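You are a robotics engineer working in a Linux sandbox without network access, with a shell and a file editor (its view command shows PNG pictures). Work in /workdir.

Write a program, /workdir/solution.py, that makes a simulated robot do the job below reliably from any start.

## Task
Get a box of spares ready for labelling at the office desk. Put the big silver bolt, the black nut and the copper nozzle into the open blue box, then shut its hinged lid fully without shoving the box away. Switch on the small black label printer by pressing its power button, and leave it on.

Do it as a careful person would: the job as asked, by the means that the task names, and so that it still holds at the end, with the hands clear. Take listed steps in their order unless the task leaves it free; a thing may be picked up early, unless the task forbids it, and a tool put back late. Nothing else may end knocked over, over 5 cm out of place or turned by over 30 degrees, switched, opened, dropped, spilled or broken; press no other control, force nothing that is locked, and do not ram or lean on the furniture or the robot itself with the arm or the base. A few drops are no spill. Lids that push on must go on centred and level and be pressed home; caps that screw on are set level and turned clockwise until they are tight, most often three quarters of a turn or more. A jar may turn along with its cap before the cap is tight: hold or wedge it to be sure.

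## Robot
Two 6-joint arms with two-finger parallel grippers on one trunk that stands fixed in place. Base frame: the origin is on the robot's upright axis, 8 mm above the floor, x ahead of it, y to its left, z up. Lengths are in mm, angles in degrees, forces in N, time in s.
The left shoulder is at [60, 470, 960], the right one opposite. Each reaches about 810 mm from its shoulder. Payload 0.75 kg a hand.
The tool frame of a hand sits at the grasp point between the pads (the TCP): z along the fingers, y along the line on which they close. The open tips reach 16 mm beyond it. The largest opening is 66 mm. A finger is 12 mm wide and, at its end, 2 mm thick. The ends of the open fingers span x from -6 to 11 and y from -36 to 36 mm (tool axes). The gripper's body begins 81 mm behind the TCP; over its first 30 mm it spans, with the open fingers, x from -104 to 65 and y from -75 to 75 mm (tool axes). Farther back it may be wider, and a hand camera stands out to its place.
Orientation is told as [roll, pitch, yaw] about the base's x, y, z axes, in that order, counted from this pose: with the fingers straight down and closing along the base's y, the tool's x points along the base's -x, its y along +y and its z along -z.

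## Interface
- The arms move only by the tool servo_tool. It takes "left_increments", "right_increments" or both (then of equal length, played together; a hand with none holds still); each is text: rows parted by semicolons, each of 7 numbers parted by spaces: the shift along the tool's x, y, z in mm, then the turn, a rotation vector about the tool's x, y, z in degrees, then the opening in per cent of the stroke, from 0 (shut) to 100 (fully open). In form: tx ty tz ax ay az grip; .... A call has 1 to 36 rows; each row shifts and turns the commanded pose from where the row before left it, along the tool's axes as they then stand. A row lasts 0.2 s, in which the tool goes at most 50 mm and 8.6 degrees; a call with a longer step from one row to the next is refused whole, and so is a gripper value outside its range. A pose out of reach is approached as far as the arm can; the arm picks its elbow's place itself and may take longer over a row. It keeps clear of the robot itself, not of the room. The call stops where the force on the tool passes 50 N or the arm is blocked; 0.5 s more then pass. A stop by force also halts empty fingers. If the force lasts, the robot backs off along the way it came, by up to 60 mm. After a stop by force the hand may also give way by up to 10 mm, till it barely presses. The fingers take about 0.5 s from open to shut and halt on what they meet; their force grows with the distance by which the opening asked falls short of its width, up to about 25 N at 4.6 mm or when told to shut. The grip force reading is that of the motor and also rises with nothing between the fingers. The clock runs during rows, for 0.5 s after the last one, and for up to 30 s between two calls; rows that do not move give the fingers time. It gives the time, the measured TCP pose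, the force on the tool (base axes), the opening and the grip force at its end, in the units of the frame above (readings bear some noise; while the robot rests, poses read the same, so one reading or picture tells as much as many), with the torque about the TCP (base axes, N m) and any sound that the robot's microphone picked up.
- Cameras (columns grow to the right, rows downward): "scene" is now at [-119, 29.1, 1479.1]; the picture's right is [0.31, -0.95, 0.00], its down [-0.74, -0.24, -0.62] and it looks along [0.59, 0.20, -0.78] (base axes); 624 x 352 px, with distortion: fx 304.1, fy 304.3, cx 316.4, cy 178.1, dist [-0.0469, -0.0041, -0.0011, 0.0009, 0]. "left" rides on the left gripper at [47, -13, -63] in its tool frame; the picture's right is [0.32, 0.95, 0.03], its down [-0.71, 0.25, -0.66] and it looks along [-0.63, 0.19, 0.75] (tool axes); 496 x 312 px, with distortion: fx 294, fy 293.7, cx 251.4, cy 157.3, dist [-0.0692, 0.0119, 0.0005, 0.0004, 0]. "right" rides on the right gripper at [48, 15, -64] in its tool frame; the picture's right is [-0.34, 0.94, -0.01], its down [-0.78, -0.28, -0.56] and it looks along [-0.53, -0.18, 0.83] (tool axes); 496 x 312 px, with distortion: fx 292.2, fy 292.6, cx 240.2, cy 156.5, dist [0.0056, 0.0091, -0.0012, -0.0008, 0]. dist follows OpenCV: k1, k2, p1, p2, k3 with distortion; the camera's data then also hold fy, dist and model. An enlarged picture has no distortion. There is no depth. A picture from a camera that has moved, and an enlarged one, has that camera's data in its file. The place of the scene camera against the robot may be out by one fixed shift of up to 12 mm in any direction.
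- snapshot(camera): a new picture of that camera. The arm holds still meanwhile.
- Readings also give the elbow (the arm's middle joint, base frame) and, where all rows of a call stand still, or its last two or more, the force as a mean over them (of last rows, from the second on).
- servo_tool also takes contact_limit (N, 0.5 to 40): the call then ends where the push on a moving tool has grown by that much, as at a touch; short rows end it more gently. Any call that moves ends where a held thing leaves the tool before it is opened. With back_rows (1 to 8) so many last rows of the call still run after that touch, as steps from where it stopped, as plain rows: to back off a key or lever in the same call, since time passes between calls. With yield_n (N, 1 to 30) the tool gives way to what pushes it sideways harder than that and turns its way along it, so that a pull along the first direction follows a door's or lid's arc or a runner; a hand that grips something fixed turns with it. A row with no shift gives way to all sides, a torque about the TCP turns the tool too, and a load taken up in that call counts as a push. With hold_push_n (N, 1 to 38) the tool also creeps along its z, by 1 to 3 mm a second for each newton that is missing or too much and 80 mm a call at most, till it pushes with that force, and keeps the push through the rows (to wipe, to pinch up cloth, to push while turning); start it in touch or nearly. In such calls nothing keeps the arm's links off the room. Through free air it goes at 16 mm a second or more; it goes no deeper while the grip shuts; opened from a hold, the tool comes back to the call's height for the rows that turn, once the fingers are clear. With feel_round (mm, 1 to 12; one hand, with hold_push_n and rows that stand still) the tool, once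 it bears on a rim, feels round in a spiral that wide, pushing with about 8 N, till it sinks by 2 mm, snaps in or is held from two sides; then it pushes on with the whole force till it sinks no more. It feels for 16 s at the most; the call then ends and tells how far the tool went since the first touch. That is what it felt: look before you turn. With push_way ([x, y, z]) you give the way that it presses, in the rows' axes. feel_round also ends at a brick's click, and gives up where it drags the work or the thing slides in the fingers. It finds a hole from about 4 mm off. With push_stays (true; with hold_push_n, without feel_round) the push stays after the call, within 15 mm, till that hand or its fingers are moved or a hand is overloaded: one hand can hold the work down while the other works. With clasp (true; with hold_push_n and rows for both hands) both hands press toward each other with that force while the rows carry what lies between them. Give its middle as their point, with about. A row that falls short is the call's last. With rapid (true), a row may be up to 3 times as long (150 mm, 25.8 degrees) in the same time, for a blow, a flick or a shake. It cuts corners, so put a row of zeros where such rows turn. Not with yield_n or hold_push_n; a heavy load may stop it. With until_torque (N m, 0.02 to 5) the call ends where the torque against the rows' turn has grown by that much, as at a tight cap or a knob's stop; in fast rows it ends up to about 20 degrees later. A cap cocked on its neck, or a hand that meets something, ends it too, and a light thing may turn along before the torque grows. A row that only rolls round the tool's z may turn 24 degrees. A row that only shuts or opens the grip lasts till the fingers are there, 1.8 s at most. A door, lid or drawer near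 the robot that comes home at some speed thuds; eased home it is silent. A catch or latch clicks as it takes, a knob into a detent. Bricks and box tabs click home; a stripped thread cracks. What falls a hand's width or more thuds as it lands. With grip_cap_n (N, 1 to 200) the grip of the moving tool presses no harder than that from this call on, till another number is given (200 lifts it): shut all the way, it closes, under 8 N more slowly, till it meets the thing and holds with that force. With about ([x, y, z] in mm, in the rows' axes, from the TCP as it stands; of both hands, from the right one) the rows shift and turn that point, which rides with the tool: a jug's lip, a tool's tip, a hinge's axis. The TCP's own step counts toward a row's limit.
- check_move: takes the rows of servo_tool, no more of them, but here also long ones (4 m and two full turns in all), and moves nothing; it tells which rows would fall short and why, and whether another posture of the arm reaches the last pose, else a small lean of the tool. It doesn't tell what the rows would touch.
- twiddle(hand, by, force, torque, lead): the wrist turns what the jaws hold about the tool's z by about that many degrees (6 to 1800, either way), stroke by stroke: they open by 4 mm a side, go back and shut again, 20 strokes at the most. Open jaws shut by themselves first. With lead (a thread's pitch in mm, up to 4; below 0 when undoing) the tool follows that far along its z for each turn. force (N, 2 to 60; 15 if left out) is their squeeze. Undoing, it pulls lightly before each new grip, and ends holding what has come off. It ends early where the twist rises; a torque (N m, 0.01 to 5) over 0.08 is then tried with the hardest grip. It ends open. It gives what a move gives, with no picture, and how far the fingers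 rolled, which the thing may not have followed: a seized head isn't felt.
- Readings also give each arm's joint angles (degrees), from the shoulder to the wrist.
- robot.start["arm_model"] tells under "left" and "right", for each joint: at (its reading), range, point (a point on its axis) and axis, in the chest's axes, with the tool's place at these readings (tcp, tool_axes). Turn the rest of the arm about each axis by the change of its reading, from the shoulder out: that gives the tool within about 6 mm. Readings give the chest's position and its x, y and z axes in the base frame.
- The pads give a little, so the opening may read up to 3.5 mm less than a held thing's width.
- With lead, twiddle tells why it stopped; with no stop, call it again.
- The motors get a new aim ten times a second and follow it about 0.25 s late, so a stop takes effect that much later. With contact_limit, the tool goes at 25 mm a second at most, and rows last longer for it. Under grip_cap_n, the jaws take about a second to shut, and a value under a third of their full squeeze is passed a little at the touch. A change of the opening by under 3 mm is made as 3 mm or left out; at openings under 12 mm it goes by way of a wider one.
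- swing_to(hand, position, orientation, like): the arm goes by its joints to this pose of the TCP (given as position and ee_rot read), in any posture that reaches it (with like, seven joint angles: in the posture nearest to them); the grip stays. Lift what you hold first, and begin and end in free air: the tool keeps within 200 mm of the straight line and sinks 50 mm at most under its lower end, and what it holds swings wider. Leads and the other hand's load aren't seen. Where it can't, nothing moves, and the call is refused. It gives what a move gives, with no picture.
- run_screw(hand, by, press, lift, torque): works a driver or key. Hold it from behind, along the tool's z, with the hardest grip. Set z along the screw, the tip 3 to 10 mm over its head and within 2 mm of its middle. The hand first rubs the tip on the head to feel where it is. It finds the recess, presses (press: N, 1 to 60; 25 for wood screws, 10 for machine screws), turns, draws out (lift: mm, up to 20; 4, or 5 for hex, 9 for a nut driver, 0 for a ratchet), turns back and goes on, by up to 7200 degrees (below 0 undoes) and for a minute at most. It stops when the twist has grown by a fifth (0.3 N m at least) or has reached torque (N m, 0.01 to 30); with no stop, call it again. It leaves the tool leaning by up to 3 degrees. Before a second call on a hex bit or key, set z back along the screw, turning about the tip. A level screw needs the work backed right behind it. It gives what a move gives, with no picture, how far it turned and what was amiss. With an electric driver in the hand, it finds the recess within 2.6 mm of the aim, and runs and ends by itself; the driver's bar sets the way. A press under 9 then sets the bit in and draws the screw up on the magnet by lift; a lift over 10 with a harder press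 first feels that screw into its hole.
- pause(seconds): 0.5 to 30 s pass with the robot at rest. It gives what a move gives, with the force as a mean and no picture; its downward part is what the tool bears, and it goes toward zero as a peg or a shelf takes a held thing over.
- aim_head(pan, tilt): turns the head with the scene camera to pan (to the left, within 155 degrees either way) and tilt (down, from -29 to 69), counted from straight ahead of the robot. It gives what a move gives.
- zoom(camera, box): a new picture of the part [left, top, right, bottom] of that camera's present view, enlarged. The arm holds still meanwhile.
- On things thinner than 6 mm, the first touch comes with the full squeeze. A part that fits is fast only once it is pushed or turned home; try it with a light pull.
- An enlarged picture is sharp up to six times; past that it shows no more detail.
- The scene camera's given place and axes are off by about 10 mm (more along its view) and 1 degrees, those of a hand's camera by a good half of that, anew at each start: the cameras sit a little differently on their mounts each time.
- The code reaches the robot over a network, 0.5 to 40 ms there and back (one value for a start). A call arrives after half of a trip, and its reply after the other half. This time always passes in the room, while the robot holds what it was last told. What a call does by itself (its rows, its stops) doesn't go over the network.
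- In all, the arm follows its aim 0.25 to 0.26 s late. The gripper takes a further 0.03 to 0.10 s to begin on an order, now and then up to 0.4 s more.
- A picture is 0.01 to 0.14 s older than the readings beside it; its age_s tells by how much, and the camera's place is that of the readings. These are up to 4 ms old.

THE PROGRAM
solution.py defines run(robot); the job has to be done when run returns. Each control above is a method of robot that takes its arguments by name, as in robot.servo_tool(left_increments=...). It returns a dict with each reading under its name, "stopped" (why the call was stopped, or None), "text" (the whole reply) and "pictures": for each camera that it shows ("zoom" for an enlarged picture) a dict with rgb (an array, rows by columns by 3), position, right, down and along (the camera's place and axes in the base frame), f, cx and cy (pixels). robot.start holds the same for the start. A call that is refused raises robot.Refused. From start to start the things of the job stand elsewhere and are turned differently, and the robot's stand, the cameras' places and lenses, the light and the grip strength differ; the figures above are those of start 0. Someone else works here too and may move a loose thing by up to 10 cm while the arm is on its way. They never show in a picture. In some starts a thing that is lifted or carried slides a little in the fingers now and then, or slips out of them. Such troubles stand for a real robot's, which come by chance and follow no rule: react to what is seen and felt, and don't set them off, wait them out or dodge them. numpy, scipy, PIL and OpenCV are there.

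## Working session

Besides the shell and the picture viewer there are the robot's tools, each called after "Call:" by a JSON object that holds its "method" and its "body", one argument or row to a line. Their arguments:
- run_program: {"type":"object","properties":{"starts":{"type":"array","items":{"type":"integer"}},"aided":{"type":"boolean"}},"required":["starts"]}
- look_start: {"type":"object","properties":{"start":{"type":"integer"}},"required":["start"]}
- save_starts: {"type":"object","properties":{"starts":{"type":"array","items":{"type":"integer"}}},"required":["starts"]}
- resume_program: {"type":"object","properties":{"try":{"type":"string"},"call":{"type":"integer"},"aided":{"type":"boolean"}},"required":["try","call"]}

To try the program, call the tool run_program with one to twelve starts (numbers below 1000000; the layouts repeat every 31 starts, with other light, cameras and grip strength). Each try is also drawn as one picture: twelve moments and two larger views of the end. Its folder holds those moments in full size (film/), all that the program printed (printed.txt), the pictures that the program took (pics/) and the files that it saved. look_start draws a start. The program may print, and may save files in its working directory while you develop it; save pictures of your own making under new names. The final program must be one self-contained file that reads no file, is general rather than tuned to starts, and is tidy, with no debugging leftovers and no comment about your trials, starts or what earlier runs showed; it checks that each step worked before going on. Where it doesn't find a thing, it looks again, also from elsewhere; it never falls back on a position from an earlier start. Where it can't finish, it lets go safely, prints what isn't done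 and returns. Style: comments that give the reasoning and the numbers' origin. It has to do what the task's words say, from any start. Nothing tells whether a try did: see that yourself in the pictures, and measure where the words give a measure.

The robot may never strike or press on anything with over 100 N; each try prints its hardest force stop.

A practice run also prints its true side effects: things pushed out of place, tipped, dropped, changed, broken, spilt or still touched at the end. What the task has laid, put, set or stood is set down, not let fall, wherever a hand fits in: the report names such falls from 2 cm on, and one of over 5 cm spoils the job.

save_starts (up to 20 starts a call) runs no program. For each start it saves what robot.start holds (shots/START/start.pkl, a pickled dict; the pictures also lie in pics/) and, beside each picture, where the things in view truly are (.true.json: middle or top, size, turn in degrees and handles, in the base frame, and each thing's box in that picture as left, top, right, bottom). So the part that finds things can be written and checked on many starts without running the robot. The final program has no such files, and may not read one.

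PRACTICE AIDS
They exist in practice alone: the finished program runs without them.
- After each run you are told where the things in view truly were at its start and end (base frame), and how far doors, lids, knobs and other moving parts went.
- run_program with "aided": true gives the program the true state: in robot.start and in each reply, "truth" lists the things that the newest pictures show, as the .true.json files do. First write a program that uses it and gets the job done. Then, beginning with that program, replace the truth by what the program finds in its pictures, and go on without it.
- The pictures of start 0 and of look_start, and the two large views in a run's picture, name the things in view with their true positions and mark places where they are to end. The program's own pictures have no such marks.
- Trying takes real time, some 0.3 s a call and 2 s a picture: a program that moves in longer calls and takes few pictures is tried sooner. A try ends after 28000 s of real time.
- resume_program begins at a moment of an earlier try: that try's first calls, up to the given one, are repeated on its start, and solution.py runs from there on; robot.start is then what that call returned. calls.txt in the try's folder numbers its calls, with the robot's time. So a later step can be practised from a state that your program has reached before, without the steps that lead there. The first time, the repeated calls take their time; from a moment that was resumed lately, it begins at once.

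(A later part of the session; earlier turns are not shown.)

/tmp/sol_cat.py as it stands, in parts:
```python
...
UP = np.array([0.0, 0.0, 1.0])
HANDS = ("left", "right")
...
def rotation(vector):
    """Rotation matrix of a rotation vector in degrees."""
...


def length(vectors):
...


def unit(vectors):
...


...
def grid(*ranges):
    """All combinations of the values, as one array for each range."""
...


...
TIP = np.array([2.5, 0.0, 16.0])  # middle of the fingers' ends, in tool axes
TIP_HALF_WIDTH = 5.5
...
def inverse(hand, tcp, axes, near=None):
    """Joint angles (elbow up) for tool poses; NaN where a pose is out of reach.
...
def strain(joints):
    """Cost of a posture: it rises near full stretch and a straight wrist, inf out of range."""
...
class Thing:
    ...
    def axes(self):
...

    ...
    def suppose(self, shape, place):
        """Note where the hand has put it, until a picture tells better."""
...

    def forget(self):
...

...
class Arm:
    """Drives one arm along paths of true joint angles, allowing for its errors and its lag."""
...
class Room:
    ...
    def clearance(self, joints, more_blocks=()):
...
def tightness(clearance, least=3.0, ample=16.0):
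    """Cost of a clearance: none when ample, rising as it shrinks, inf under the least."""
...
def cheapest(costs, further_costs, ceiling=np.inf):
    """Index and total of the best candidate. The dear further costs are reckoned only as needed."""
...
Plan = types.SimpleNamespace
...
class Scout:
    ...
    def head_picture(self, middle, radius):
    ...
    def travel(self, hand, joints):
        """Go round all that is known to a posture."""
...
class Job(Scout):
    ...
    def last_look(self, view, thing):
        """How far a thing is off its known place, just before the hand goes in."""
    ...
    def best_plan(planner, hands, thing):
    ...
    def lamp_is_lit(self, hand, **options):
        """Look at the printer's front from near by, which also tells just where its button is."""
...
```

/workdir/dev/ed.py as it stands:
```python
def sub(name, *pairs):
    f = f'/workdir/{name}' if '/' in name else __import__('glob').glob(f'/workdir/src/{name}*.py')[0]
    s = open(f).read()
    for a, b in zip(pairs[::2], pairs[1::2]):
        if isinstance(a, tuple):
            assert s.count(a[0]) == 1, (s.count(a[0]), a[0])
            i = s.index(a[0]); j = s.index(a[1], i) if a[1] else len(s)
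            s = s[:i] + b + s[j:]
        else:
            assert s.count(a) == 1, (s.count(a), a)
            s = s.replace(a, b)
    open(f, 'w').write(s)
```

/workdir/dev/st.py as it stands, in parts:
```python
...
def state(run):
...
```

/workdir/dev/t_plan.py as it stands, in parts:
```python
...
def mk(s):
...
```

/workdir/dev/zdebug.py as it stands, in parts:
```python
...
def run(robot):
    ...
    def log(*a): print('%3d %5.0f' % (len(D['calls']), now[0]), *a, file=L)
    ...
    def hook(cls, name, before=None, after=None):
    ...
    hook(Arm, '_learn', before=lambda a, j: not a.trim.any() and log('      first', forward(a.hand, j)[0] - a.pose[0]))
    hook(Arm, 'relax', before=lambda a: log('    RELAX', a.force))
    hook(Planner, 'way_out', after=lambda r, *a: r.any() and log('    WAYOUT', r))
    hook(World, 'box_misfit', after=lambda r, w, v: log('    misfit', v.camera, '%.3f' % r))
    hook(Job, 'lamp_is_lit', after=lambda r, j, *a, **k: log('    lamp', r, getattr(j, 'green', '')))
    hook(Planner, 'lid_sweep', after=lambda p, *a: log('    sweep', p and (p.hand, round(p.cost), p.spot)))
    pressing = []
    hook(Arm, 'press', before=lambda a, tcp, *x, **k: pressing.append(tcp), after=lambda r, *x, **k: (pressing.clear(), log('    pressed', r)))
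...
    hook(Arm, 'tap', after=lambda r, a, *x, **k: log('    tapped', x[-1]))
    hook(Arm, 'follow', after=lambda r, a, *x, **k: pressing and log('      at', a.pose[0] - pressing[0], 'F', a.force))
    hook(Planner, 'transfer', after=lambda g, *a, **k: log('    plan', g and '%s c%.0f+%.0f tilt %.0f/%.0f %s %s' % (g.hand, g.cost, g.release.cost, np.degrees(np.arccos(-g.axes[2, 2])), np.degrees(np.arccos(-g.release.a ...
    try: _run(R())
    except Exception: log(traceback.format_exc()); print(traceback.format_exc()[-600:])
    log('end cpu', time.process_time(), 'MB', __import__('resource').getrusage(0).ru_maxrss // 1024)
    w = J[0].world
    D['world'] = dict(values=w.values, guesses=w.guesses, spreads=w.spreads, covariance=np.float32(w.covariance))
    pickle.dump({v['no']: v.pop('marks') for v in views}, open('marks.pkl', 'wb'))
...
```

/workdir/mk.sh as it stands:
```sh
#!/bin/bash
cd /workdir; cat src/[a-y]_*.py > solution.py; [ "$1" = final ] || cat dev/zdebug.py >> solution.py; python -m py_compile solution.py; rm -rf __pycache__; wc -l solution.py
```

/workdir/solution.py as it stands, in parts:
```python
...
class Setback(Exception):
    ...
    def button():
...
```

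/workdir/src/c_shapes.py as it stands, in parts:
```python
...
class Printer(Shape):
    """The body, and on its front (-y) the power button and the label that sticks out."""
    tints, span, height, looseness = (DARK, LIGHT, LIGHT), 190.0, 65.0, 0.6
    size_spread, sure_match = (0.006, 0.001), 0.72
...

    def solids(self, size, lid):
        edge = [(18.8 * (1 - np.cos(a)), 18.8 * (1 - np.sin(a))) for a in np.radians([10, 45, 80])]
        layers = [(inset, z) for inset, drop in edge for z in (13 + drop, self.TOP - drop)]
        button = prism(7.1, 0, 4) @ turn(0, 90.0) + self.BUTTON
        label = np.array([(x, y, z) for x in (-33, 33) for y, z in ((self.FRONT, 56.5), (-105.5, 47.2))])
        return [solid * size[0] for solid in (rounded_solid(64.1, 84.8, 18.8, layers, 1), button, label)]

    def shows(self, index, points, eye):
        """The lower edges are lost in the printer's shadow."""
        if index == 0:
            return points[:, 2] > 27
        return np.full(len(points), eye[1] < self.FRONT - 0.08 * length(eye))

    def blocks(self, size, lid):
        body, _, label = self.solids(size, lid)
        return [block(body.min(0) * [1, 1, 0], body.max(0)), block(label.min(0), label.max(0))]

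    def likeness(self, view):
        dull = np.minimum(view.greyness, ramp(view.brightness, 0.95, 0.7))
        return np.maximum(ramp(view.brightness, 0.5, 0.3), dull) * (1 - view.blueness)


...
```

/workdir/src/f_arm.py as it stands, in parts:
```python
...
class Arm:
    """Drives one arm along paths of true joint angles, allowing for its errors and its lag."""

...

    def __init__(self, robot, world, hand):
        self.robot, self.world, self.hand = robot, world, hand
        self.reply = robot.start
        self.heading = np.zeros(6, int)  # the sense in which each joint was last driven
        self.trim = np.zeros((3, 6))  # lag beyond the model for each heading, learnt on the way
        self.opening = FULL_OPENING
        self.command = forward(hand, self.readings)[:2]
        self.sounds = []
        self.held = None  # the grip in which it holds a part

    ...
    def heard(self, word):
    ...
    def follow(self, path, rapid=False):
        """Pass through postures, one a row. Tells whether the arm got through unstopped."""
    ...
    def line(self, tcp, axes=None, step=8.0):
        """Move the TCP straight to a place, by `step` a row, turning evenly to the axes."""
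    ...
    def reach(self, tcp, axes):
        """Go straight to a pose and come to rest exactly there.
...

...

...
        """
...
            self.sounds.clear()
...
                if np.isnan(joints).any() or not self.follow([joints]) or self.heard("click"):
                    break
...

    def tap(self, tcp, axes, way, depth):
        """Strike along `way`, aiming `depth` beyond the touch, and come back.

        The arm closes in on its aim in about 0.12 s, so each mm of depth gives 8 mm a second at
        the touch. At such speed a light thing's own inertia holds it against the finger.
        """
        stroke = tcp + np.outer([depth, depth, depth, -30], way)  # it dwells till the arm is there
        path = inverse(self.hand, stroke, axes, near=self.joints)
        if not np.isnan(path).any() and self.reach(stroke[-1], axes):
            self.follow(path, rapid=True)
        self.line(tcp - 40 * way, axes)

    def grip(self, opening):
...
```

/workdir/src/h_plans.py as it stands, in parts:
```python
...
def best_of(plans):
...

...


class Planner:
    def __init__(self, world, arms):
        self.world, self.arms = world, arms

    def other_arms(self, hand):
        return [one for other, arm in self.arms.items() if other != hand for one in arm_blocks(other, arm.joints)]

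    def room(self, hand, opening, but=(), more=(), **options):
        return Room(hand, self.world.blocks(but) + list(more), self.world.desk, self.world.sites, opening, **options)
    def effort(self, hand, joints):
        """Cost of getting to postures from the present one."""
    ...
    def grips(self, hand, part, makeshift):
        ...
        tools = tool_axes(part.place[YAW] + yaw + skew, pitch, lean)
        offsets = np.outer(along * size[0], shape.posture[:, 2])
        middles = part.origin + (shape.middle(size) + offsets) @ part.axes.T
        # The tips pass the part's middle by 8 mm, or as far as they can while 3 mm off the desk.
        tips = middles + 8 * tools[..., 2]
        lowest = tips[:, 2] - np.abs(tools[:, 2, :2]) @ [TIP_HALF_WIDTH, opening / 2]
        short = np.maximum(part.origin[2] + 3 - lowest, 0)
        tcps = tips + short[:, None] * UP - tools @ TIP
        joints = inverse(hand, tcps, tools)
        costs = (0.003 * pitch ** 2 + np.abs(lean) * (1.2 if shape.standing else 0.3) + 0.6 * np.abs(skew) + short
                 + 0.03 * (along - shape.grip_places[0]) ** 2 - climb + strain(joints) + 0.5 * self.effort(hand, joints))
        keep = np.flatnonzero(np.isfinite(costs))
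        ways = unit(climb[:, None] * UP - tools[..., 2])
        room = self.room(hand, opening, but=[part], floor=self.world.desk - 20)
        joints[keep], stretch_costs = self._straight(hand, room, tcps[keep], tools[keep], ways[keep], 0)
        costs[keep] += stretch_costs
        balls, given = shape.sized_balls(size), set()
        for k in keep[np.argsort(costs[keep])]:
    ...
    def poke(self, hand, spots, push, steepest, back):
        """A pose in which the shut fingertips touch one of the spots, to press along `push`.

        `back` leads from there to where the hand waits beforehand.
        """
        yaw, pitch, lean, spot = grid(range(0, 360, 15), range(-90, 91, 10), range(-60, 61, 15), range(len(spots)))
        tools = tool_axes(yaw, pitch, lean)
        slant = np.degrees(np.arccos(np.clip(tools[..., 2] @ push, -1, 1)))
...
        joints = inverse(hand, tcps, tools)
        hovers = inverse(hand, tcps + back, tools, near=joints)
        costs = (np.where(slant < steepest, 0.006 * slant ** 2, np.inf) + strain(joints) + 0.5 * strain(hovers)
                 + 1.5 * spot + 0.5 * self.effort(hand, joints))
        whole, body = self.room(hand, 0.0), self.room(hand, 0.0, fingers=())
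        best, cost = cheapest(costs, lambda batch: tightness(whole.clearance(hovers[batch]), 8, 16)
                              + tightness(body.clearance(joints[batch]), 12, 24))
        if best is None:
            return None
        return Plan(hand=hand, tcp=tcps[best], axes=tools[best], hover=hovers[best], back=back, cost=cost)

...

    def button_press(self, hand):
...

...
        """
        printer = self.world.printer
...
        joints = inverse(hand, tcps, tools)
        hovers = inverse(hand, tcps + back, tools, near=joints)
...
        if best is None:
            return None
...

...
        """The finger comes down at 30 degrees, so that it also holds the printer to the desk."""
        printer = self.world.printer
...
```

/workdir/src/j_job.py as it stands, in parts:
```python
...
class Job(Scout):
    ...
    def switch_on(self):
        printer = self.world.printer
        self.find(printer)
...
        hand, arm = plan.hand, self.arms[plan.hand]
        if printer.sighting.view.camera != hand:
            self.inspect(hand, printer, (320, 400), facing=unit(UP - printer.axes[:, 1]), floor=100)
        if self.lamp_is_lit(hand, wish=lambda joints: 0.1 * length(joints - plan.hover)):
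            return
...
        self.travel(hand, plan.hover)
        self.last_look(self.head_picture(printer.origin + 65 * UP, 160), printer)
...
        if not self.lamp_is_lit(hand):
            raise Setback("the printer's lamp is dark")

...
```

```bash
cd /workdir/dev && python - <<'E'
from ed import sub
sub('c_','''    FRONT, BUTTON, LAMP = -84.8, np.array([35.2, -88.9, 83.8]), np.array([35.2, -85.5, 101.0])
''','''    FRONT, TOP = -84.8, 129.7
    BUTTON, LAMP = np.array([35.2, -88.9, 83.8]), np.array([35.2, -85.5, 101.0])
''','129.7 - drop','self.TOP - drop')
sub('h_','''    def button_press(self, hand):
''','''    def button_press(self, hand):
        """A pose with one fingertip on the printer's top and the other 5 mm before its button.

        The button may take more force than slides the printer. So the upper finger holds the
        printer down, and the hand pivots on it; that swings the lower one in, and 4 mm down.
        """
        printer = self.world.printer
        hinge, push, _ = printer.axes.T
        aside, deep, spin, side = grid([-16, -8, 0], [24, 30, 36], range(-60, 61, 10), [-1, 1])
        lower = printer.origin + printer.axes @ (Printer.BUTTON + [0, -5, 4])
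        uppers = printer.origin + np.c_[Printer.BUTTON[0] + aside, Printer.FRONT + deep,
                                        np.full(len(deep), Printer.TOP)] @ printer.axes.T
        openings, across = length(uppers - lower), unit(uppers - lower)
        ahead = unit(np.cross(across, hinge))
        along = unit(ahead + np.tan(np.radians(spin))[:, None] * np.cross(ahead, across))
        across *= side[:, None]
        tools = np.stack([np.cross(across, along), across, along], axis=-1)
        tcps = (uppers + lower) / 2 - leading_corner(tools, push)
        back, swing = 25 * UP - 20 * push, rotation(Arm.LEVERAGE * hinge)
        joints = inverse(hand, tcps, tools)
        hovers = inverse(hand, tcps + back, tools, near=joints)
        pressed = inverse(hand, uppers + (tcps - uppers) @ swing.T, swing @ tools, near=joints)
        costs = (strain(np.array([joints, hovers, pressed])).max(0) + 0.006 * spin ** 2
                 + 0.3 * (deep - aside) + 0.5 * self.effort(hand, joints))
        whole, body = self.room(hand, 56.0), self.room(hand, 56.0, fingers=())
        best, cost = cheapest(costs, lambda some: tightness(whole.clearance(hovers[some]), 8, 16)
                              + tightness(body.clearance(pressed[some]), 8, 20))
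        if best is None:
            return None
        return Plan(hand=hand, tcp=tcps[best], axes=tools[best], hover=hovers[best], cost=cost,
                    opening=openings[best], pivot=uppers[best], hinge=hinge, spin=spin[best])

    def button_tap(self, hand):
''','''class Planner:''','''def leading_corner(tools, push):
    """From the TCP to the corner of the tips that touches first when they go aslant along `push`."""
    corner = TIP + np.clip(4 * push @ tools, -1, 1) * [TIP_HALF_WIDTH - 1, 1, 0]
    return (tools @ corner[..., None])[..., 0]


class Planner:''',
('        # Aslant, a corner of','        joints = inverse(hand, tcps, tools)\n        hovers'),
'''        tcps = spots[spot.astype(int)] - leading_corner(tools, push)
''')
sub('f_','''    def __init__(self, robot, world, hand):''','''    LEVERAGE = 16  # degrees of pivoting that swing a fingertip by 12 mm, some 5 more than needed

    def __init__(self, robot, world, hand):''',
'''    def tap(self''','''    def lever(self, tcp, axes, pivot, hinge):
        """Bear down with the fingertip at `pivot`, turn about it until something clicks, back off.

        Aiming 28 mm too low presses with about 12 N.
        """
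        start = self.pose
        if self.line(tcp + 16 * UP, axes) and self.reach(tcp + 5 * UP, axes):
            self.sounds.clear()
            for step in range(-3, self.LEVERAGE // 2 + 1):
                swing = rotation(2 * max(step, 0) * hinge)
                aim = pivot + swing @ (tcp - pivot) - (28 + 8 * min(step, 0)) * UP
                joints = inverse(self.hand, aim, swing @ axes, near=self.joints)
                if np.isnan(joints).any() or not self.follow([joints]) or self.heard("click"):
                    break
        self.line(*start)

    def tap(self''')
sub('j_',('        if not self.tap_depths:','        if not self.lamp_is_lit(hand):'),'''        plan = self.best_plan(self.planner.button_press, [hand], printer)
        arm.grip(plan.opening)
        self.travel(hand, plan.hover)
        self.last_look(self.head_picture(printer.origin + 65 * UP, 160), printer)
        arm.lever(plan.tcp, plan.axes, plan.pivot, plan.hinge)
''')
sub('dev/zdebug.py',"    hook(Arm, 'tap',","    hook(Arm, 'lever', before=lambda a, tcp, *x, **k: pressing.append(tcp), after=lambda r, *x, **k: pressing.clear())\n    hook(Planner, 'button_press', after=lambda p, *a: log('    button', p and (p.hand, round(p.cost), p.spin, round(p.opening))))\n    hook(Arm, 'tap',")
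E
cat > t_btn.py <<'E'
from t_plan import *
from st import state
for s in range(31):
    w,P=mk(s)
    if not w.printer.found:
        t=state(str(s))['views'][-1]['T'].get('label printer'); w.printer.suppose(w.printer.shape,[*t['centre'][:2],0,t['yaw'],0]); w.sites.append(w.printer.origin)
    for p in w.parts: p.forget()
    w.values[w.box.place_unknowns[4]]=0
    p=best_of(map(P.button_press,HANDS)); q=best_of(map(P.button_tap,HANDS))
    print(s,'%s%.0f s%.0f w%.0f'%(p.hand[0],p.cost,p.spin,p.opening) if p else 'NONE','(%s%.0f)'%(q.hand[0],q.cost) if q else 'NONE',end=' | ')
E
python t_btn.py
```

```text
0 r10 s-10 w53 (r4) | 1 r10 s-10 w53 (r4) | 2 l10 s0 w53 (l6) | 3 r14 s10 w53 (r4) | 4 r12 s-20 w53 (r8) | 5 r10 s10 w53 (r4) | 6 r9 s0 w53 (r5) | 7 r12 s20 w53 (r4) | 8 l9 s0 w53 (l4) | 9 r10 s10 w53 (r4) | 10 r15 s-30 w53 (r15) | 11 r16 s-10 w53 (r4) | 12 r9 s0 w53 (r4) | 13 r10 s10 w53 (r4) | 14 r13 s0 w53 (r4) | 15 l13 s-20 w53 (l4) | 16 r10 s-10 w53 (r5) | 17 r18 s30 w53 (r16) | 18 r12 s-10 w53 (r5) | 19 l9 s0 w53 (l5) | 20 r18 s-30 w53 (r12) | 21 r9 s0 w53 (r4) | 22 l9 s0 w53 (l4) | 23 r10 s10 w53 (r5) | 24 r9 s0 w53 (r4) | 25 l12 s0 w53 (l4) | 26 l9 s0 w53 (l4) | 27 r10 s10 w53 (r4) | 28 r9 s0 w53 (r4) | 29 r9 s0 w53 (r4) | 30 r9 s0 w53 (r4) | 
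```

```bash
cd /workdir; bash mk.sh; wc -l src/*.py dev/*.py solution.py; cat mk.sh; cat src/j_job.py
```

```text
2376 solution.py
    27 src/a_head.py
   133 src/b_kin.py
   214 src/c_shapes.py
   366 src/d_vision.py
   317 src/e_world.py
   216 src/f_arm.py
   214 src/g_room.py
   330 src/h_plans.py
   210 src/i_scout.py
   262 src/j_job.py
   159 dev/c_shapes_G.py
    20 dev/camerr.py
    69 dev/collect.py
    11 dev/colors.py
    17 dev/common.py
    18 dev/e1.py
    37 dev/e2.py
    30 dev/e3.py
    54 dev/e4.py
    15 dev/e5.py
    12 dev/ed.py
    58 dev/evid.py
     6 dev/evid2.py
    34 dev/fit.py
    41 dev/gfit.py
    16 dev/lag.py
    10 dev/lamp.py
    66 dev/lib0.py
     8 dev/mont.py
    55 dev/pnp.py
     5 dev/prof.py
    20 dev/show.py
    19 dev/st.py
    10 dev/summ.py
    12 dev/summ2.py
    15 dev/t1.py
    28 dev/t_acc.py
    26 dev/t_box.py
    10 dev/t_btn.py
    14 dev/t_clr.py
    29 dev/t_cmd.py
    19 dev/t_cmd2.py
     8 dev/t_cmd3.py
    21 dev/t_det.py
    12 dev/t_det2.py
    11 dev/t_det3.py
    34 dev/t_false.py
    10 dev/t_false2.py
    27 dev/t_false3.py
    10 dev/t_fing.py
    61 dev/t_fing2.py
    10 dev/t_fz.py
    12 dev/t_lid.py
    33 dev/t_moved.py
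    46 dev/t_plan.py
    38 dev/t_route.py
    20 dev/t_scene.py
    22 dev/t_why.py
     6 dev/v1.py
     9 dev/v2.py
    16 dev/v3.py
    10 dev/v4.py
    11 dev/v5.py
    22 dev/v6.py
    11 dev/v7.py
     8 dev/v8.py
    21 dev/v9.py
    24 dev/x_jab.py
    87 dev/zdebug.py
  2376 solution.py
  6208 total
#!/bin/bash
cd /workdir; cat src/[a-y]_*.py > solution.py; [ "$1" = final ] || cat dev/zdebug.py >> solution.py; python -m py_compile solution.py; rm -rf __pycache__; wc -l solution.py
# ---------------------------------------------------------------------------- the job

class Job(Scout):
    """The steps of the job. Each one checks its result, and raises a Setback if that is amiss."""

    def __init__(self, robot):
        super().__init__(robot)
        self.misfit_limit = 0.08
        # Each tap is harder than the last and slides the printer by up to 0.8 of its depth.
        self.tap_depths = [15, 20, 25]
        self.handled = set()  # parts that a hand has already set down once
        self.overview = None  # a picture of the desk, for finding bare spots on it

    def attempt(self, step, *arguments, tries):
        for _ in range(tries):
            try:
                step(*arguments)
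                return True
            except (Setback, self.robot.Refused, np.linalg.LinAlgError) as setback:
                print(f"Setback: {setback}")
        return False

    def inspect(self, hand, thing, distances, points=None, **options):
        """Get a thing's exact place from near by. `points` are those of it that matter most."""
        self.calibrate(hand, thing if thing is self.world.printer else self.world.box)
        for factor in (1, 1.6):
            view = self.hand_picture(hand, thing.corners() if points is None else points,
                                     factor * np.array(distances), **{"but": [thing], **options})
            before = thing.origin
            if self.resight(view, thing):
                if length(thing.origin - before) > 35:
                    raise Setback(f"the {thing.name} has been moved")
                return view
        thing.forget()
        raise Setback(f"the {thing.name} is not where it was")

    def last_look(self, view, thing):
        """How far a thing is off its known place, just before the hand goes in."""
        before = thing.origin
        sighting = confirm(self.world, view, thing)
        if sighting is not thing.sighting and sighting.seen > 0.5 and sighting.match < 0.45:
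            if not discover(self.world, view, thing, before, SHIFTED):
                thing.forget()
        if not thing.found or length(thing.origin - before) > 6:
            raise Setback(f"the {thing.name} has been moved")
        return thing.origin - before

    def check_box(self, hand):
        """Make sure that the box is still in place, when the hand is too near to see all of it."""
        box, before = self.world.box, self.world.box.origin
        misfit = max(map(self.world.box_misfit, (self.picture(hand), self.head_picture(before, 200))))
        if misfit > self.misfit_limit:
            self.inspect(hand, box, (280, 360))
            if length(box.origin - before) < 6:
                self.misfit_limit = 1.5 * misfit  # it was the light, then
            raise Setback("the box seemed out of place")

    def choose_grip(self, part, hands):
        """A grip with which the part goes into the box; failing that, to a better spot on the desk."""
        planner = self.planner
        grip = planner.transfer(hands, part, planner.in_box(part))
        if grip is None or (grip.cost + grip.release.cost > 70 and part not in self.handled):
            if self.overview is None:
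                self.withdraw(HANDS)
                self.overview = self.head_picture(self.world.box.origin, 450)
            spots = planner.on_desk(part, self.overview)
            grip = planner.transfer(hands, part, spots, grip.cost + grip.release.cost - 50 if grip else np.inf) or grip
            grip = grip or planner.transfer(hands, part, spots, makeshift=True)
        if grip is None:
            raise Setback(f"there is no way to take the {part.name}")
        return grip

    def pick(self, grip):
        arm, part = self.arms[grip.hand], grip.part
        arm.grip(grip.opening)
        self.travel(grip.hand, grip.hover)
        grip.tcp = grip.tcp + self.last_look(self.picture(grip.hand), part)
        part.forget()
        if arm.reach(grip.tcp, grip.axes):
            arm.grip(0.0)
        if arm.opening == 0 and arm.spans(part):
            arm.held, shift = grip, self.planner.way_out(grip)
            if shift.any():
                arm.line(grip.tcp + shift, grip.axes, step=5.0)
                grip.tcp = grip.tcp + shift * [1, 1, 0]
        else:
            arm.grip(max(grip.opening, arm.width + 8))
        arm.line(grip.tcp + APPROACH * grip.way, grip.axes)
        grip.hover = arm.joints
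        if not arm.held:
            raise Setback(f"the fingers did not get the {part.name}")

    def set_down(self, arm, pose):
        """Lower the held part along a planned way, let go where it touches, and draw back."""
        arm.reach(pose.tcp + UP, pose.axes)
        # A part that has slid in the fingers touches early; the rim would stop it 40 mm short.
        if length(arm.pose[0] - pose.tcp) < 28:
            arm.grip(pose.opening)
        arm.line(pose.tcp + APPROACH * pose.way, pose.axes)
        return not arm.held

    def put(self, grip):
        arm, part = self.arms[grip.hand], grip.part
        self.find(self.world.box)
        # A plan serves once; after a setback the box may stand elsewhere.
        release, grip.release = grip.release or self.planner.best_release(grip, self.planner.in_box(part)), None
        if release is None:
            raise Setback(f"there is no way to put the {part.name} into the box")
        self.travel(grip.hand, release.hover)
        self.check_box(grip.hand)
        if not self.set_down(arm, release):
            self.inspect(grip.hand, self.world.box, (280, 360))
            raise Setback(f"something is in the way of the {part.name}")
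        part.suppose(release.shape, release.place)
        self.handled.add(part)

    def take_back(self, grip):
        self.travel(grip.hand, grip.hover)
        self.set_down(self.arms[grip.hand], grip)

    def let_go(self, grip):
        """As a last resort, lower a held part where it is until it rests, and open the hand."""
        arm = self.arms[grip.hand]
        tcp, axes = arm.pose
        for drop in np.arange(10, tcp[2] - grip.tcp[2] + 10, 10):
            if not arm.line(tcp - drop * UP, axes) or arm.rests:
                break
        arm.relax()
        arm.grip(grip.opening)
        arm.line(tcp, axes)

    def check_tray(self, hand, part):
        """See that a part just let go is in the tray. Shiny parts may not be recognised there."""
        world, box = self.world, self.world.box
        floor = box.origin + (ring(1, 0) * [90, 55, 0] + 15 * UP) @ box.axes.T
        view = self.inspect(hand, box, (250, 310), points=np.vstack([floor, part.corners()[::3]]), but=[part] + world.parts)
        for other in world.parts:
            if other.in_tray:
                self.resight(view, other)

    def pack(self, part):
        world = self.world
        self.find(world.box)
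        self.find(part)
        if part.in_tray:
            return
        if world.box.place[LID] < LID_FALLS:
            raise Setback("the lid has fallen shut")
        grip = self.choose_grip(part, nearer_hands(world.box.origin))
        self.inspect(grip.hand, part, (160, 200), wish=lambda joints: 0.1 * length(joints - grip.hover))
        grip = self.choose_grip(part, [grip.hand])
        self.pick(grip)
        for way_to_part_with_it in (self.put, self.take_back, self.let_go):
            for _ in range(3):
                if self.arms[grip.hand].held:
                    self.attempt(way_to_part_with_it, grip, tries=1)
        if not part.in_tray:
            raise Setback(f"the {part.name} is not in the box yet")
        self.check_tray(grip.hand, part)
        if not part.in_tray:
            raise Setback(f"the {part.name} lies beside the box")

    @staticmethod
    def best_plan(planner, hands, thing):
        plan = best_of(map(planner, hands))
        if plan is None:
            if len(hands) > 1:
                thing.forget()  # it may have been seen amiss
            raise Setback(f"there is no way to get at the {thing.name}")
        return plan

    def swing_lid(self):
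        box = self.world.box
        hand = self.best_plan(self.planner.lid_sweep, HANDS, box).hand
        self.inspect(hand, box, (300, 380))
        plan, arm = self.best_plan(self.planner.lid_sweep, [hand], box), self.arms[hand]
        self.travel(hand, plan.path[0])
        self.check_box(hand)
        arm.follow([posture for a, b in zip(plan.path, plan.path[1:]) for posture in np.linspace(a, b, 3)[1:]])
        box.suppose(box.shape, np.r_[box.place[:LID], Box.AJAR])
        self.inspect(hand, box, (300, 380), floor=200)

    def shut_lid(self):
        box = self.world.box
        self.find(box)
        if box.place[LID] > 60:
            self.swing_lid()
        if box.place[LID] > 60:
            raise Setback("the lid still stands open")
        hand = self.best_plan(self.planner.lid_press, HANDS, box).hand
        if box.sighting.view.camera != hand:
            self.inspect(hand, box, (300, 380))
        plan, arm = self.best_plan(self.planner.lid_press, [hand], box), self.arms[hand]
        arm.grip(0.0)
        self.travel(hand, plan.hover)
        self.check_box(hand)
        clicked = arm.press(plan.tcp, plan.axes, -UP, np.r_[-8:16:3, 16:110:5], 8)
        box.suppose(box.shape, np.r_[box.place[:LID], 0.0])
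        self.inspect(hand, box, (300, 380), facing=unit(0.6 * UP - box.axes[:, 1]))
        # On its latch the lid rests at 2.5 to 3 degrees; a picture tells the angle to about 1.
        if box.place[LID] > (3.5 if clicked else 1.5):
            raise Setback("the lid is not latched")

    def lamp_is_lit(self, hand, **options):
        """Look at the printer's front from near by, which also tells just where its button is."""
        printer = self.world.printer
        lamp, around = (Printer.LAMP + np.vstack([ring(radius, 0) for radius in radii]) @ turn(0, 90.0)
                        for radii in ((2, 4, 6, 8), (20,)))
        front = np.vstack([around, [(x, Printer.FRONT, z) for x in (-64, 0, 64) for z in (45, 130)]])
        view = self.inspect(hand, printer, (230, 290), points=printer.origin + front @ printer.axes.T,
                            facing=unit(0.4 * UP - printer.axes[:, 1]), **options)

        def greenness(spots):
            pixels = view.project(printer.origin + spots @ printer.axes.T, *self.world.camera(view))[0]
            if printer.sighting.detail < 0.6 or view.in_sight(pixels).mean() < 0.6:
                raise Setback("the printer's front is not in sight")
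            column, row = np.round(pixels[view.in_sight(pixels)]).astype(int).T
            return view.greenness[row, column]

        self.green = np.percentile(greenness(lamp), 80) - np.median(greenness(around))
        return self.green > 0.1

    def switch_on(self):
        printer = self.world.printer
        self.find(printer)
        plan = self.best_plan(self.planner.button_press, HANDS, printer)
        hand, arm = plan.hand, self.arms[plan.hand]
        if printer.sighting.view.camera != hand:
            self.inspect(hand, printer, (320, 400), facing=unit(UP - printer.axes[:, 1]), floor=100)
        if self.lamp_is_lit(hand, wish=lambda joints: 0.1 * length(joints - plan.hover)):
            return
        plan = self.best_plan(self.planner.button_press, [hand], printer)
        arm.grip(plan.opening)
        self.travel(hand, plan.hover)
        self.last_look(self.head_picture(printer.origin + 65 * UP, 160), printer)
        arm.lever(plan.tcp, plan.axes, plan.pivot, plan.hinge)
        if not self.lamp_is_lit(hand):
            raise Setback("the printer's lamp is dark")

    def work(self):
        """Take the steps in their order, as far as they succeed. Gives what is left undone."""
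        world, later = self.world, ["the lid is not shut", "the printer is not switched on"]
        self.attempt(self.clear_the_view, tries=3)
        for thing in world.things:
            self.attempt(self.find, thing, tries=1)
        outside = world.parts
        for tries in (5, 3):  # a part may be easier to get at once the others are gone
            outside = [part for part in outside if not self.attempt(self.pack, part, tries=tries)]
        if outside:
            return [f"the {part.name} is not in the box" for part in outside] + later
        if not self.attempt(self.shut_lid, tries=5):
            return later
        return [] if self.attempt(self.switch_on, tries=7) else later[1:]


def run(robot):
    job = Job(robot)
    undone = job.work()
    for hand in HANDS:
        if not job.attempt(job.withdraw, [hand], tries=3):
            undone.append(f"the {hand} arm is not folded away")
    print("Not done: " + "; ".join(undone) + "." if undone else "The job is done.")
```

```bash
cd /workdir; cat src/f_arm.py; cat dev/zdebug.py
```

```text
# ---------------------------------------------------------------------------- moving an arm

class Arm:
    """Drives one arm along paths of true joint angles, allowing for its errors and its lag."""

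    LEVERAGE = 16  # degrees of pivoting that swing a fingertip by 12 mm, some 5 more than needed

    def __init__(self, robot, world, hand):
        self.robot, self.world, self.hand = robot, world, hand
        self.reply = robot.start
        self.heading = np.zeros(6, int)  # the sense in which each joint was last driven
        self.trim = np.zeros((3, 6))  # lag beyond the model for each heading, learnt on the way
        self.opening = FULL_OPENING
        self.command = forward(hand, self.readings)[:2]
        self.sounds = []
        self.held = None  # the grip in which it holds a part

    @property
    def readings(self):
        return np.delete(np.array(self.reply[self.hand + "_joint angles"], float), 2)

    @property
    def joints(self):
        return self.readings + self.world.joint_errors(self.hand, self.readings)

    @property
    def pose(self):
        return forward(self.hand, self.joints)[:2]

    @property
    def width(self):
        return self.reply[self.hand + "_grip_width"]

    @property
    def force(self):
        return np.array(self.reply[self.hand + "_contact_force"], float)

    @property
    def rests(self):
        """Whether the hand bears on something: in free air, friction reads as 15 N up at most."""
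        return self.force[2] > 16

    def spans(self, part):
        """Whether the fingers have halted at a part's width; the pads give by up to 3.5 mm."""
        return -8 < self.width - part.shape.width * part.size[0] < 6

    def heard(self, word):
        return any(word in sound for sound in self.sounds)

    def _play(self, rows, rapid=False):
        """Send rows of six numbers, 36 to a call. Tells whether all of them ran."""
        grip = 100 * min(self.opening / FULL_OPENING, 1)
        for first in range(0, len(rows), 36):
            text = ";".join(" ".join(f"{value:.3f}" for value in (*row, grip))
                            for row in rows[first:first + 36])
            self.reply = self.robot.servo_tool(**{self.hand + "_increments": text}, rapid=rapid)
            if self.reply.get("heard"):
                self.sounds.append(str(self.reply["heard"]))
            if self.reply["stopped"]:
                # A stop puts the command back to about where the tool is.
                self.command = forward(self.hand, self.readings)[:2]
                return False
        return True

    def _lead(self, readings):
        """The command that brings the motors to these readings, with the present heading."""
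        trim = self.trim[self.heading, range(6)]
        return forward(self.hand, readings + motor_lag(readings, self.heading) + trim)[:2]

    def _rows_to(self, tcp, axes, rapid=False):
        """Rows that take the command to a pose: 50 mm and 8.6 degrees each, or thrice that."""
        from_tcp, from_axes = self.command
        swing = Rotation.from_matrix(from_axes.T @ axes).as_rotvec(degrees=True)
        count = int(max(length(tcp - from_tcp) / 45, length(swing) / 8.3) / (3 if rapid else 1)) + 1
        self.command = tcp, axes
        return [np.r_[(tcp - from_tcp) @ from_axes @ rotation(swing * k / count), swing] / count
                for k in range(count)]

    def relax(self):
        """Command the joints to where they are, so that they press on nothing and yet stay put."""
        self.heading[:], self.trim[0] = 0, 0.0
        return self._play(self._rows_to(*self._lead(self.readings)))

    def anchor(self):
        """The same in free air by swing_to, which sets the command outright.

        Rows only add to the command, and the robot shifts it at stops and now and then besides.
        """
        self.heading[:], self.trim[:] = 0, 0.0
        tcp, axes = self._lead(self.readings)
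        angles = Rotation.from_matrix(axes @ tool_axes(0.0)).as_euler("xyz", degrees=True)
        try:
            self.reply = self.robot.swing_to(hand=self.hand, position=tcp.tolist(),
                                             orientation=angles.tolist(),
                                             like=np.insert(self.readings, 2, 0).tolist())
        except self.robot.Refused:
            return
        if not self.reply["stopped"]:
            self.command = tcp, axes

    def follow(self, path, rapid=False):
        """Pass through postures, one a row. Tells whether the arm got through unstopped."""
        rows, last = [], self.readings
        for joints in path:
            readings = joints - self.world.joint_errors(self.hand, joints)
            moved = np.abs(readings - last) > 0.1  # the readings' own step
            self.heading[moved] = np.sign(readings - last)[moved]
            last = np.where(moved, readings, last)
            rows += self._rows_to(*self._lead(readings), rapid)
        through = self._play(rows, rapid)
        if self.held and self.width < 5:
            part, self.held = self.held.part, None
            part.last_seen = np.r_[self.pose[0][:2], self.world.desk]
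            raise Setback(f"the {part.name} has slipped out")
        return through

    def _learn(self, joints):
        """Put what is missing of a posture down to lag, up to the most that friction varies."""
        trim = self.trim[self.heading, range(6)] + 0.8 * (joints - self.joints)
        self.trim[self.heading, range(6)] = np.clip(trim, -1.2, 1.2)

    def settle(self, joints, within=1.5):
        """After a move, take out what lag is left."""
        for _ in range(3):
            if self.rests or length(forward(self.hand, joints)[0] - self.pose[0]) < within:
                break
            self._learn(joints)
            if not self.follow([joints]):
                return False
        return not self.rests or self.relax()

    def line(self, tcp, axes=None, step=8.0):
        """Move the TCP straight to a place, by `step` a row, turning evenly to the axes."""
        from_tcp, from_axes = self.pose
        swing = np.zeros(3) if axes is None else Rotation.from_matrix(
            from_axes.T @ axes).as_rotvec(degrees=True)
        count = int(max(length(tcp - from_tcp) / step, length(swing) / 4)) + 1
        path = [self.joints]
        for share in np.arange(1, count + 1) / count:
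            joints = inverse(self.hand, from_tcp + (tcp - from_tcp) * share,
                             from_axes @ rotation(swing * share), near=path[-1])
            if np.isnan(joints).any():
                break
            path.append(joints)
        return self.follow(path[1:]) and len(path) > count

    def reach(self, tcp, axes):
        """Go straight to a pose and come to rest exactly there.

        A halt 12 mm before it tells the lag, so that the tool does not overshoot into the desk.
        """
        rest = self.pose[0] - tcp
        if length(rest) > 20:
            halt = tcp + 12 * unit(rest)
            if not self.line(halt, axes):
                return False
            if self.rests:
                return self.relax()
            self._learn(inverse(self.hand, halt, axes, near=self.joints))
        return (self.line(tcp, axes, step=4.0)
                and self.settle(inverse(self.hand, tcp, axes, near=self.joints), within=1.2))

    def press(self, tcp, axes, push, depths, most):
        """Aim ever deeper along `push` until something clicks or has given by `most`; back off.

        A soft arm that presses also veers aside and would drag the thing along, so each step
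        takes that drift out.
        """
        start, aside = self.pose[0], np.zeros(3)
        self.reach(tcp + depths[0] * push, axes)
        self.sounds.clear()
        for depth in depths[1:]:
            joints = inverse(self.hand, tcp + depth * push + aside, axes, near=self.joints)
            if np.isnan(joints).any() or not self.follow([joints]) or self.heard("click"):
                break
            way = self.pose[0] - tcp
            if way @ push > most or -self.force @ push > 42:
                break
            aside -= 0.6 * (way - (way @ push) * push)
        self.line(start, axes)
        return self.heard("click")

    def lever(self, tcp, axes, pivot, hinge):
        """Bear down with the fingertip at `pivot`, turn about it until something clicks, back off.

        Aiming 28 mm too low presses with about 12 N.
        """
        start = self.pose
        if self.line(tcp + 16 * UP, axes) and self.reach(tcp + 5 * UP, axes):
            self.sounds.clear()
            for step in range(-3, self.LEVERAGE // 2 + 1):
                swing = rotation(2 * max(step, 0) * hinge)
                aim = pivot + swing @ (tcp - pivot) - (28 + 8 * min(step, 0)) * UP
                joints = inverse(self.hand, aim, swing @ axes, near=self.joints)
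                if np.isnan(joints).any() or not self.follow([joints]) or self.heard("click"):
                    break
        self.line(*start)

    def tap(self, tcp, axes, way, depth):
        """Strike along `way`, aiming `depth` beyond the touch, and come back.

        The arm closes in on its aim in about 0.12 s, so each mm of depth gives 8 mm a second at
        the touch. At such speed a light thing's own inertia holds it against the finger.
        """
        stroke = tcp + np.outer([depth, depth, depth, -30], way)  # it dwells till the arm is there
        path = inverse(self.hand, stroke, axes, near=self.joints)
        if not np.isnan(path).any() and self.reach(stroke[-1], axes):
            self.follow(path, rapid=True)
        self.line(tcp - 40 * way, axes)

    def grip(self, opening):
        if opening != self.opening:
            self.opening, self.held = opening, None
            self._play([np.zeros(6)] * 2)




# ---- dev only
import pickle, time, traceback
_run = run
def run(robot):
    np.set_printoptions(precision=1, suppress=True, linewidth=200)
    L = open('log.txt', 'w', buffering=1); T = {}; D = {'views': [], 'calls': []}; J = []; now = [0.0]
    NAMES={'box':'lunch box','printer':'label printer','bolt':'hex bolt','nut':'hex nut','nozzle':'gas nozzle'}
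    def log(*a): print('%3d %5.0f' % (len(D['calls']), now[0]), *a, file=L)
    def note(r):
        for t in r.get('truth', []):
            o = T.get(t['name'])
            if o and not (J and any(a.opening == 0 and a.width > 5 for a in J[0].arms.values()) and t['name'][:3] in 'hex gas') and (length(np.subtract(o['centre'], t['centre'])) > 2 or o.get('now') != t.get('now')): log('   TRUTH', t['name'], o['centre'], '->', t['centre'], 'yaw', t.get('yaw'), 'tilt', t.get('tilt'), t.get('now', ''))
            T[t['name']] = t
    def slim(r): return {**r, 'pictures': {c: {a: b for a, b in p.items() if a != 'rgb'} for c, p in r.get('pictures', {}).items()}}
    class R:
        start = robot.start; Refused = robot.Refused
        def __getattr__(s, n):
            def call(**k):
                try: r = getattr(robot, n)(**k)
                except robot.Refused as e: log('   REFUSED', n, e); D['calls'].append((n, k, None)); raise
                note(r); now[0] = r.get('time_s', now[0])
                D['calls'].append((n, k, slim(r)))
                if r.get('stopped') or r.get('heard'): log('   EVENT', n, r.get('stopped'), r.get('heard'))
                return r
            return call
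    note(robot.start); D['start'] = slim(robot.start)
    def brief(a): return getattr(a, 'name', None) or (a if isinstance(a, str) else getattr(getattr(a, 'part', None), 'name', ''))
    def hook(cls, name, before=None, after=None):
        f = getattr(cls, name)
        def g(*a, **k):
            if before: before(*a, **k)
            try: r = f(*a, **k)
            except Setback as e:
                if not hasattr(e, 'logged'): e.logged = 1; log('  SETBACK in', name, e)
                raise
            if after: after(r, *a, **k)
            return r
        setattr(cls, name, g)
    for n in ('pack', 'pick', 'put', 'swing_lid', 'latch_lid', 'shut_lid', 'switch_on', 'search', 'take_back', 'inspect', 'last_look', 'park', 'check_tray', 'relay'):
        if hasattr(Job, n): hook(Job, n, before=lambda s, *a, n=n, **k: log(n, *map(brief, a), 'MB', __import__('resource').getrusage(0).ru_maxrss // 1024))
    views = []; hook(Scout, 'clear_the_view', before=J.append)
    def pic(v, s, *a, **k): v.no = len(D['calls']); v.marks = []; views.append(dict(no=v.no, camera=v.camera, readings=v.readings, unknowns=v.unknowns, screens=v.screens, T=dict(T), unhidden=np.packbits(v.unhidden), marks=v.marks))
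    hook(Scout, 'picture', after=pic)
    def desc(s): return s.view.camera[0].upper() + ' v%.2f m%.2f w%.2f d%.2f c%.2f g%.2f z%.1f' % (s.seen, s.match, s.worst, s.detail, s.colour, s.ground, s.surprise)
    def mark(s, ok):
        if hasattr(s, 'weights') and len(s.weights) == len(s.points) and hasattr(s.view, 'marks'): s.view.marks.append((s.edges + s.normals * s.misses(s.values)[:, None], s.weights / max(s.weights.max(), 1e-9), ok))
    def acc(r, w, th, s, *a, **k):
        if th.name == 'fingers': return
        if th.sighting is not s: return log('    DROPPED', th.name, desc(s))
        t = T.get(NAMES[th.name]); mark(s, True)
        log('    +', th.name, 'up' if getattr(th.shape, 'standing', 0) else '', desc(s), np.r_[th.origin, th.place[3]].round().astype(int), 'lid %.1f/%.1f' % (s.values[LID], th.place[LID]) if th.name == 'box' else '', 's%.3f' % (th.size[0] * th.size[1]), 'tied' if w.ties and w.ties[-1][1][0] == th.place_unknowns[0] else 'new', 'err %s' % (th.origin - np.r_[t['centre'][:2], t['foot_top_z'][0]]) if t else '')
    hook(World, 'accept', after=acc)
    G = globals(); c0 = G['confirm']; k0 = G['candidates']
    def confirm(w, v, th, *a, **k):
        s = c0(w, v, th, *a, **k)
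        if s is not th.sighting and s.seen > 0.1: log('    -', th.name, desc(s)); mark(s, False)
        return s
    def candidates(w, v, th, *a, **k):
        c = k0(w, v, th, *a, **k); log('    ?', th.name, *['%s %s |' % (desc(s), s.values[[0, 1, 3]]) for s in c[:2]])
        for s in c[:1]: mark(s, False)
        return c
    G['confirm'] = confirm; G['candidates'] = candidates
    hook(Arm, 'grip', after=lambda r, a, o: o == 0 and log('    grip', a.hand, a.width))
    hook(Arm, 'reach', after=lambda r, a, tcp, ax: log('    reach', r, tcp, 'off', a.pose[0] - tcp, 'F', a.force))
    hook(Arm, '_learn', before=lambda a, j: not a.trim.any() and log('      first', forward(a.hand, j)[0] - a.pose[0]))
    hook(Arm, 'relax', before=lambda a: log('    RELAX', a.force))
    hook(Planner, 'way_out', after=lambda r, *a: r.any() and log('    WAYOUT', r))
    hook(World, 'box_misfit', after=lambda r, w, v: log('    misfit', v.camera, '%.3f' % r))
    hook(Job, 'lamp_is_lit', after=lambda r, j, *a, **k: log('    lamp', r, getattr(j, 'green', '')))
    hook(Planner, 'lid_sweep', after=lambda p, *a: log('    sweep', p and (p.hand, round(p.cost), p.spot)))
    pressing = []
    hook(Arm, 'press', before=lambda a, tcp, *x, **k: pressing.append(tcp), after=lambda r, *x, **k: (pressing.clear(), log('    pressed', r)))
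    hook(Arm, 'lever', before=lambda a, tcp, *x, **k: pressing.append(tcp), after=lambda r, *x, **k: pressing.clear())
    hook(Planner, 'button_press', after=lambda p, *a: log('    button', p and (p.hand, round(p.cost), p.spin, round(p.opening))))
    hook(Arm, 'tap', after=lambda r, a, *x, **k: log('    tapped', x[-1]))
    hook(Arm, 'follow', after=lambda r, a, *x, **k: pressing and log('      at', a.pose[0] - pressing[0], 'F', a.force))
    hook(Planner, 'transfer', after=lambda g, *a, **k: log('    plan', g and '%s c%.0f+%.0f tilt %.0f/%.0f %s %s' % (g.hand, g.cost, g.release.cost, np.degrees(np.arccos(-g.axes[2, 2])), np.degrees(np.arccos(-g.release.axes[2, 2])), 'up' if g.release.shape.standing else 'lying', g.release.place.round())))
    try: _run(R())
    except Exception: log(traceback.format_exc()); print(traceback.format_exc()[-600:])
    log('end cpu', time.process_time(), 'MB', __import__('resource').getrusage(0).ru_maxrss // 1024)
    w = J[0].world
    D['world'] = dict(values=w.values, guesses=w.guesses, spreads=w.spreads, covariance=np.float32(w.covariance))
    pickle.dump({v['no']: v.pop('marks') for v in views}, open('marks.pkl', 'wb'))
    D['views'] = views
    pickle.dump(D, open('state.pkl', 'wb'))
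```

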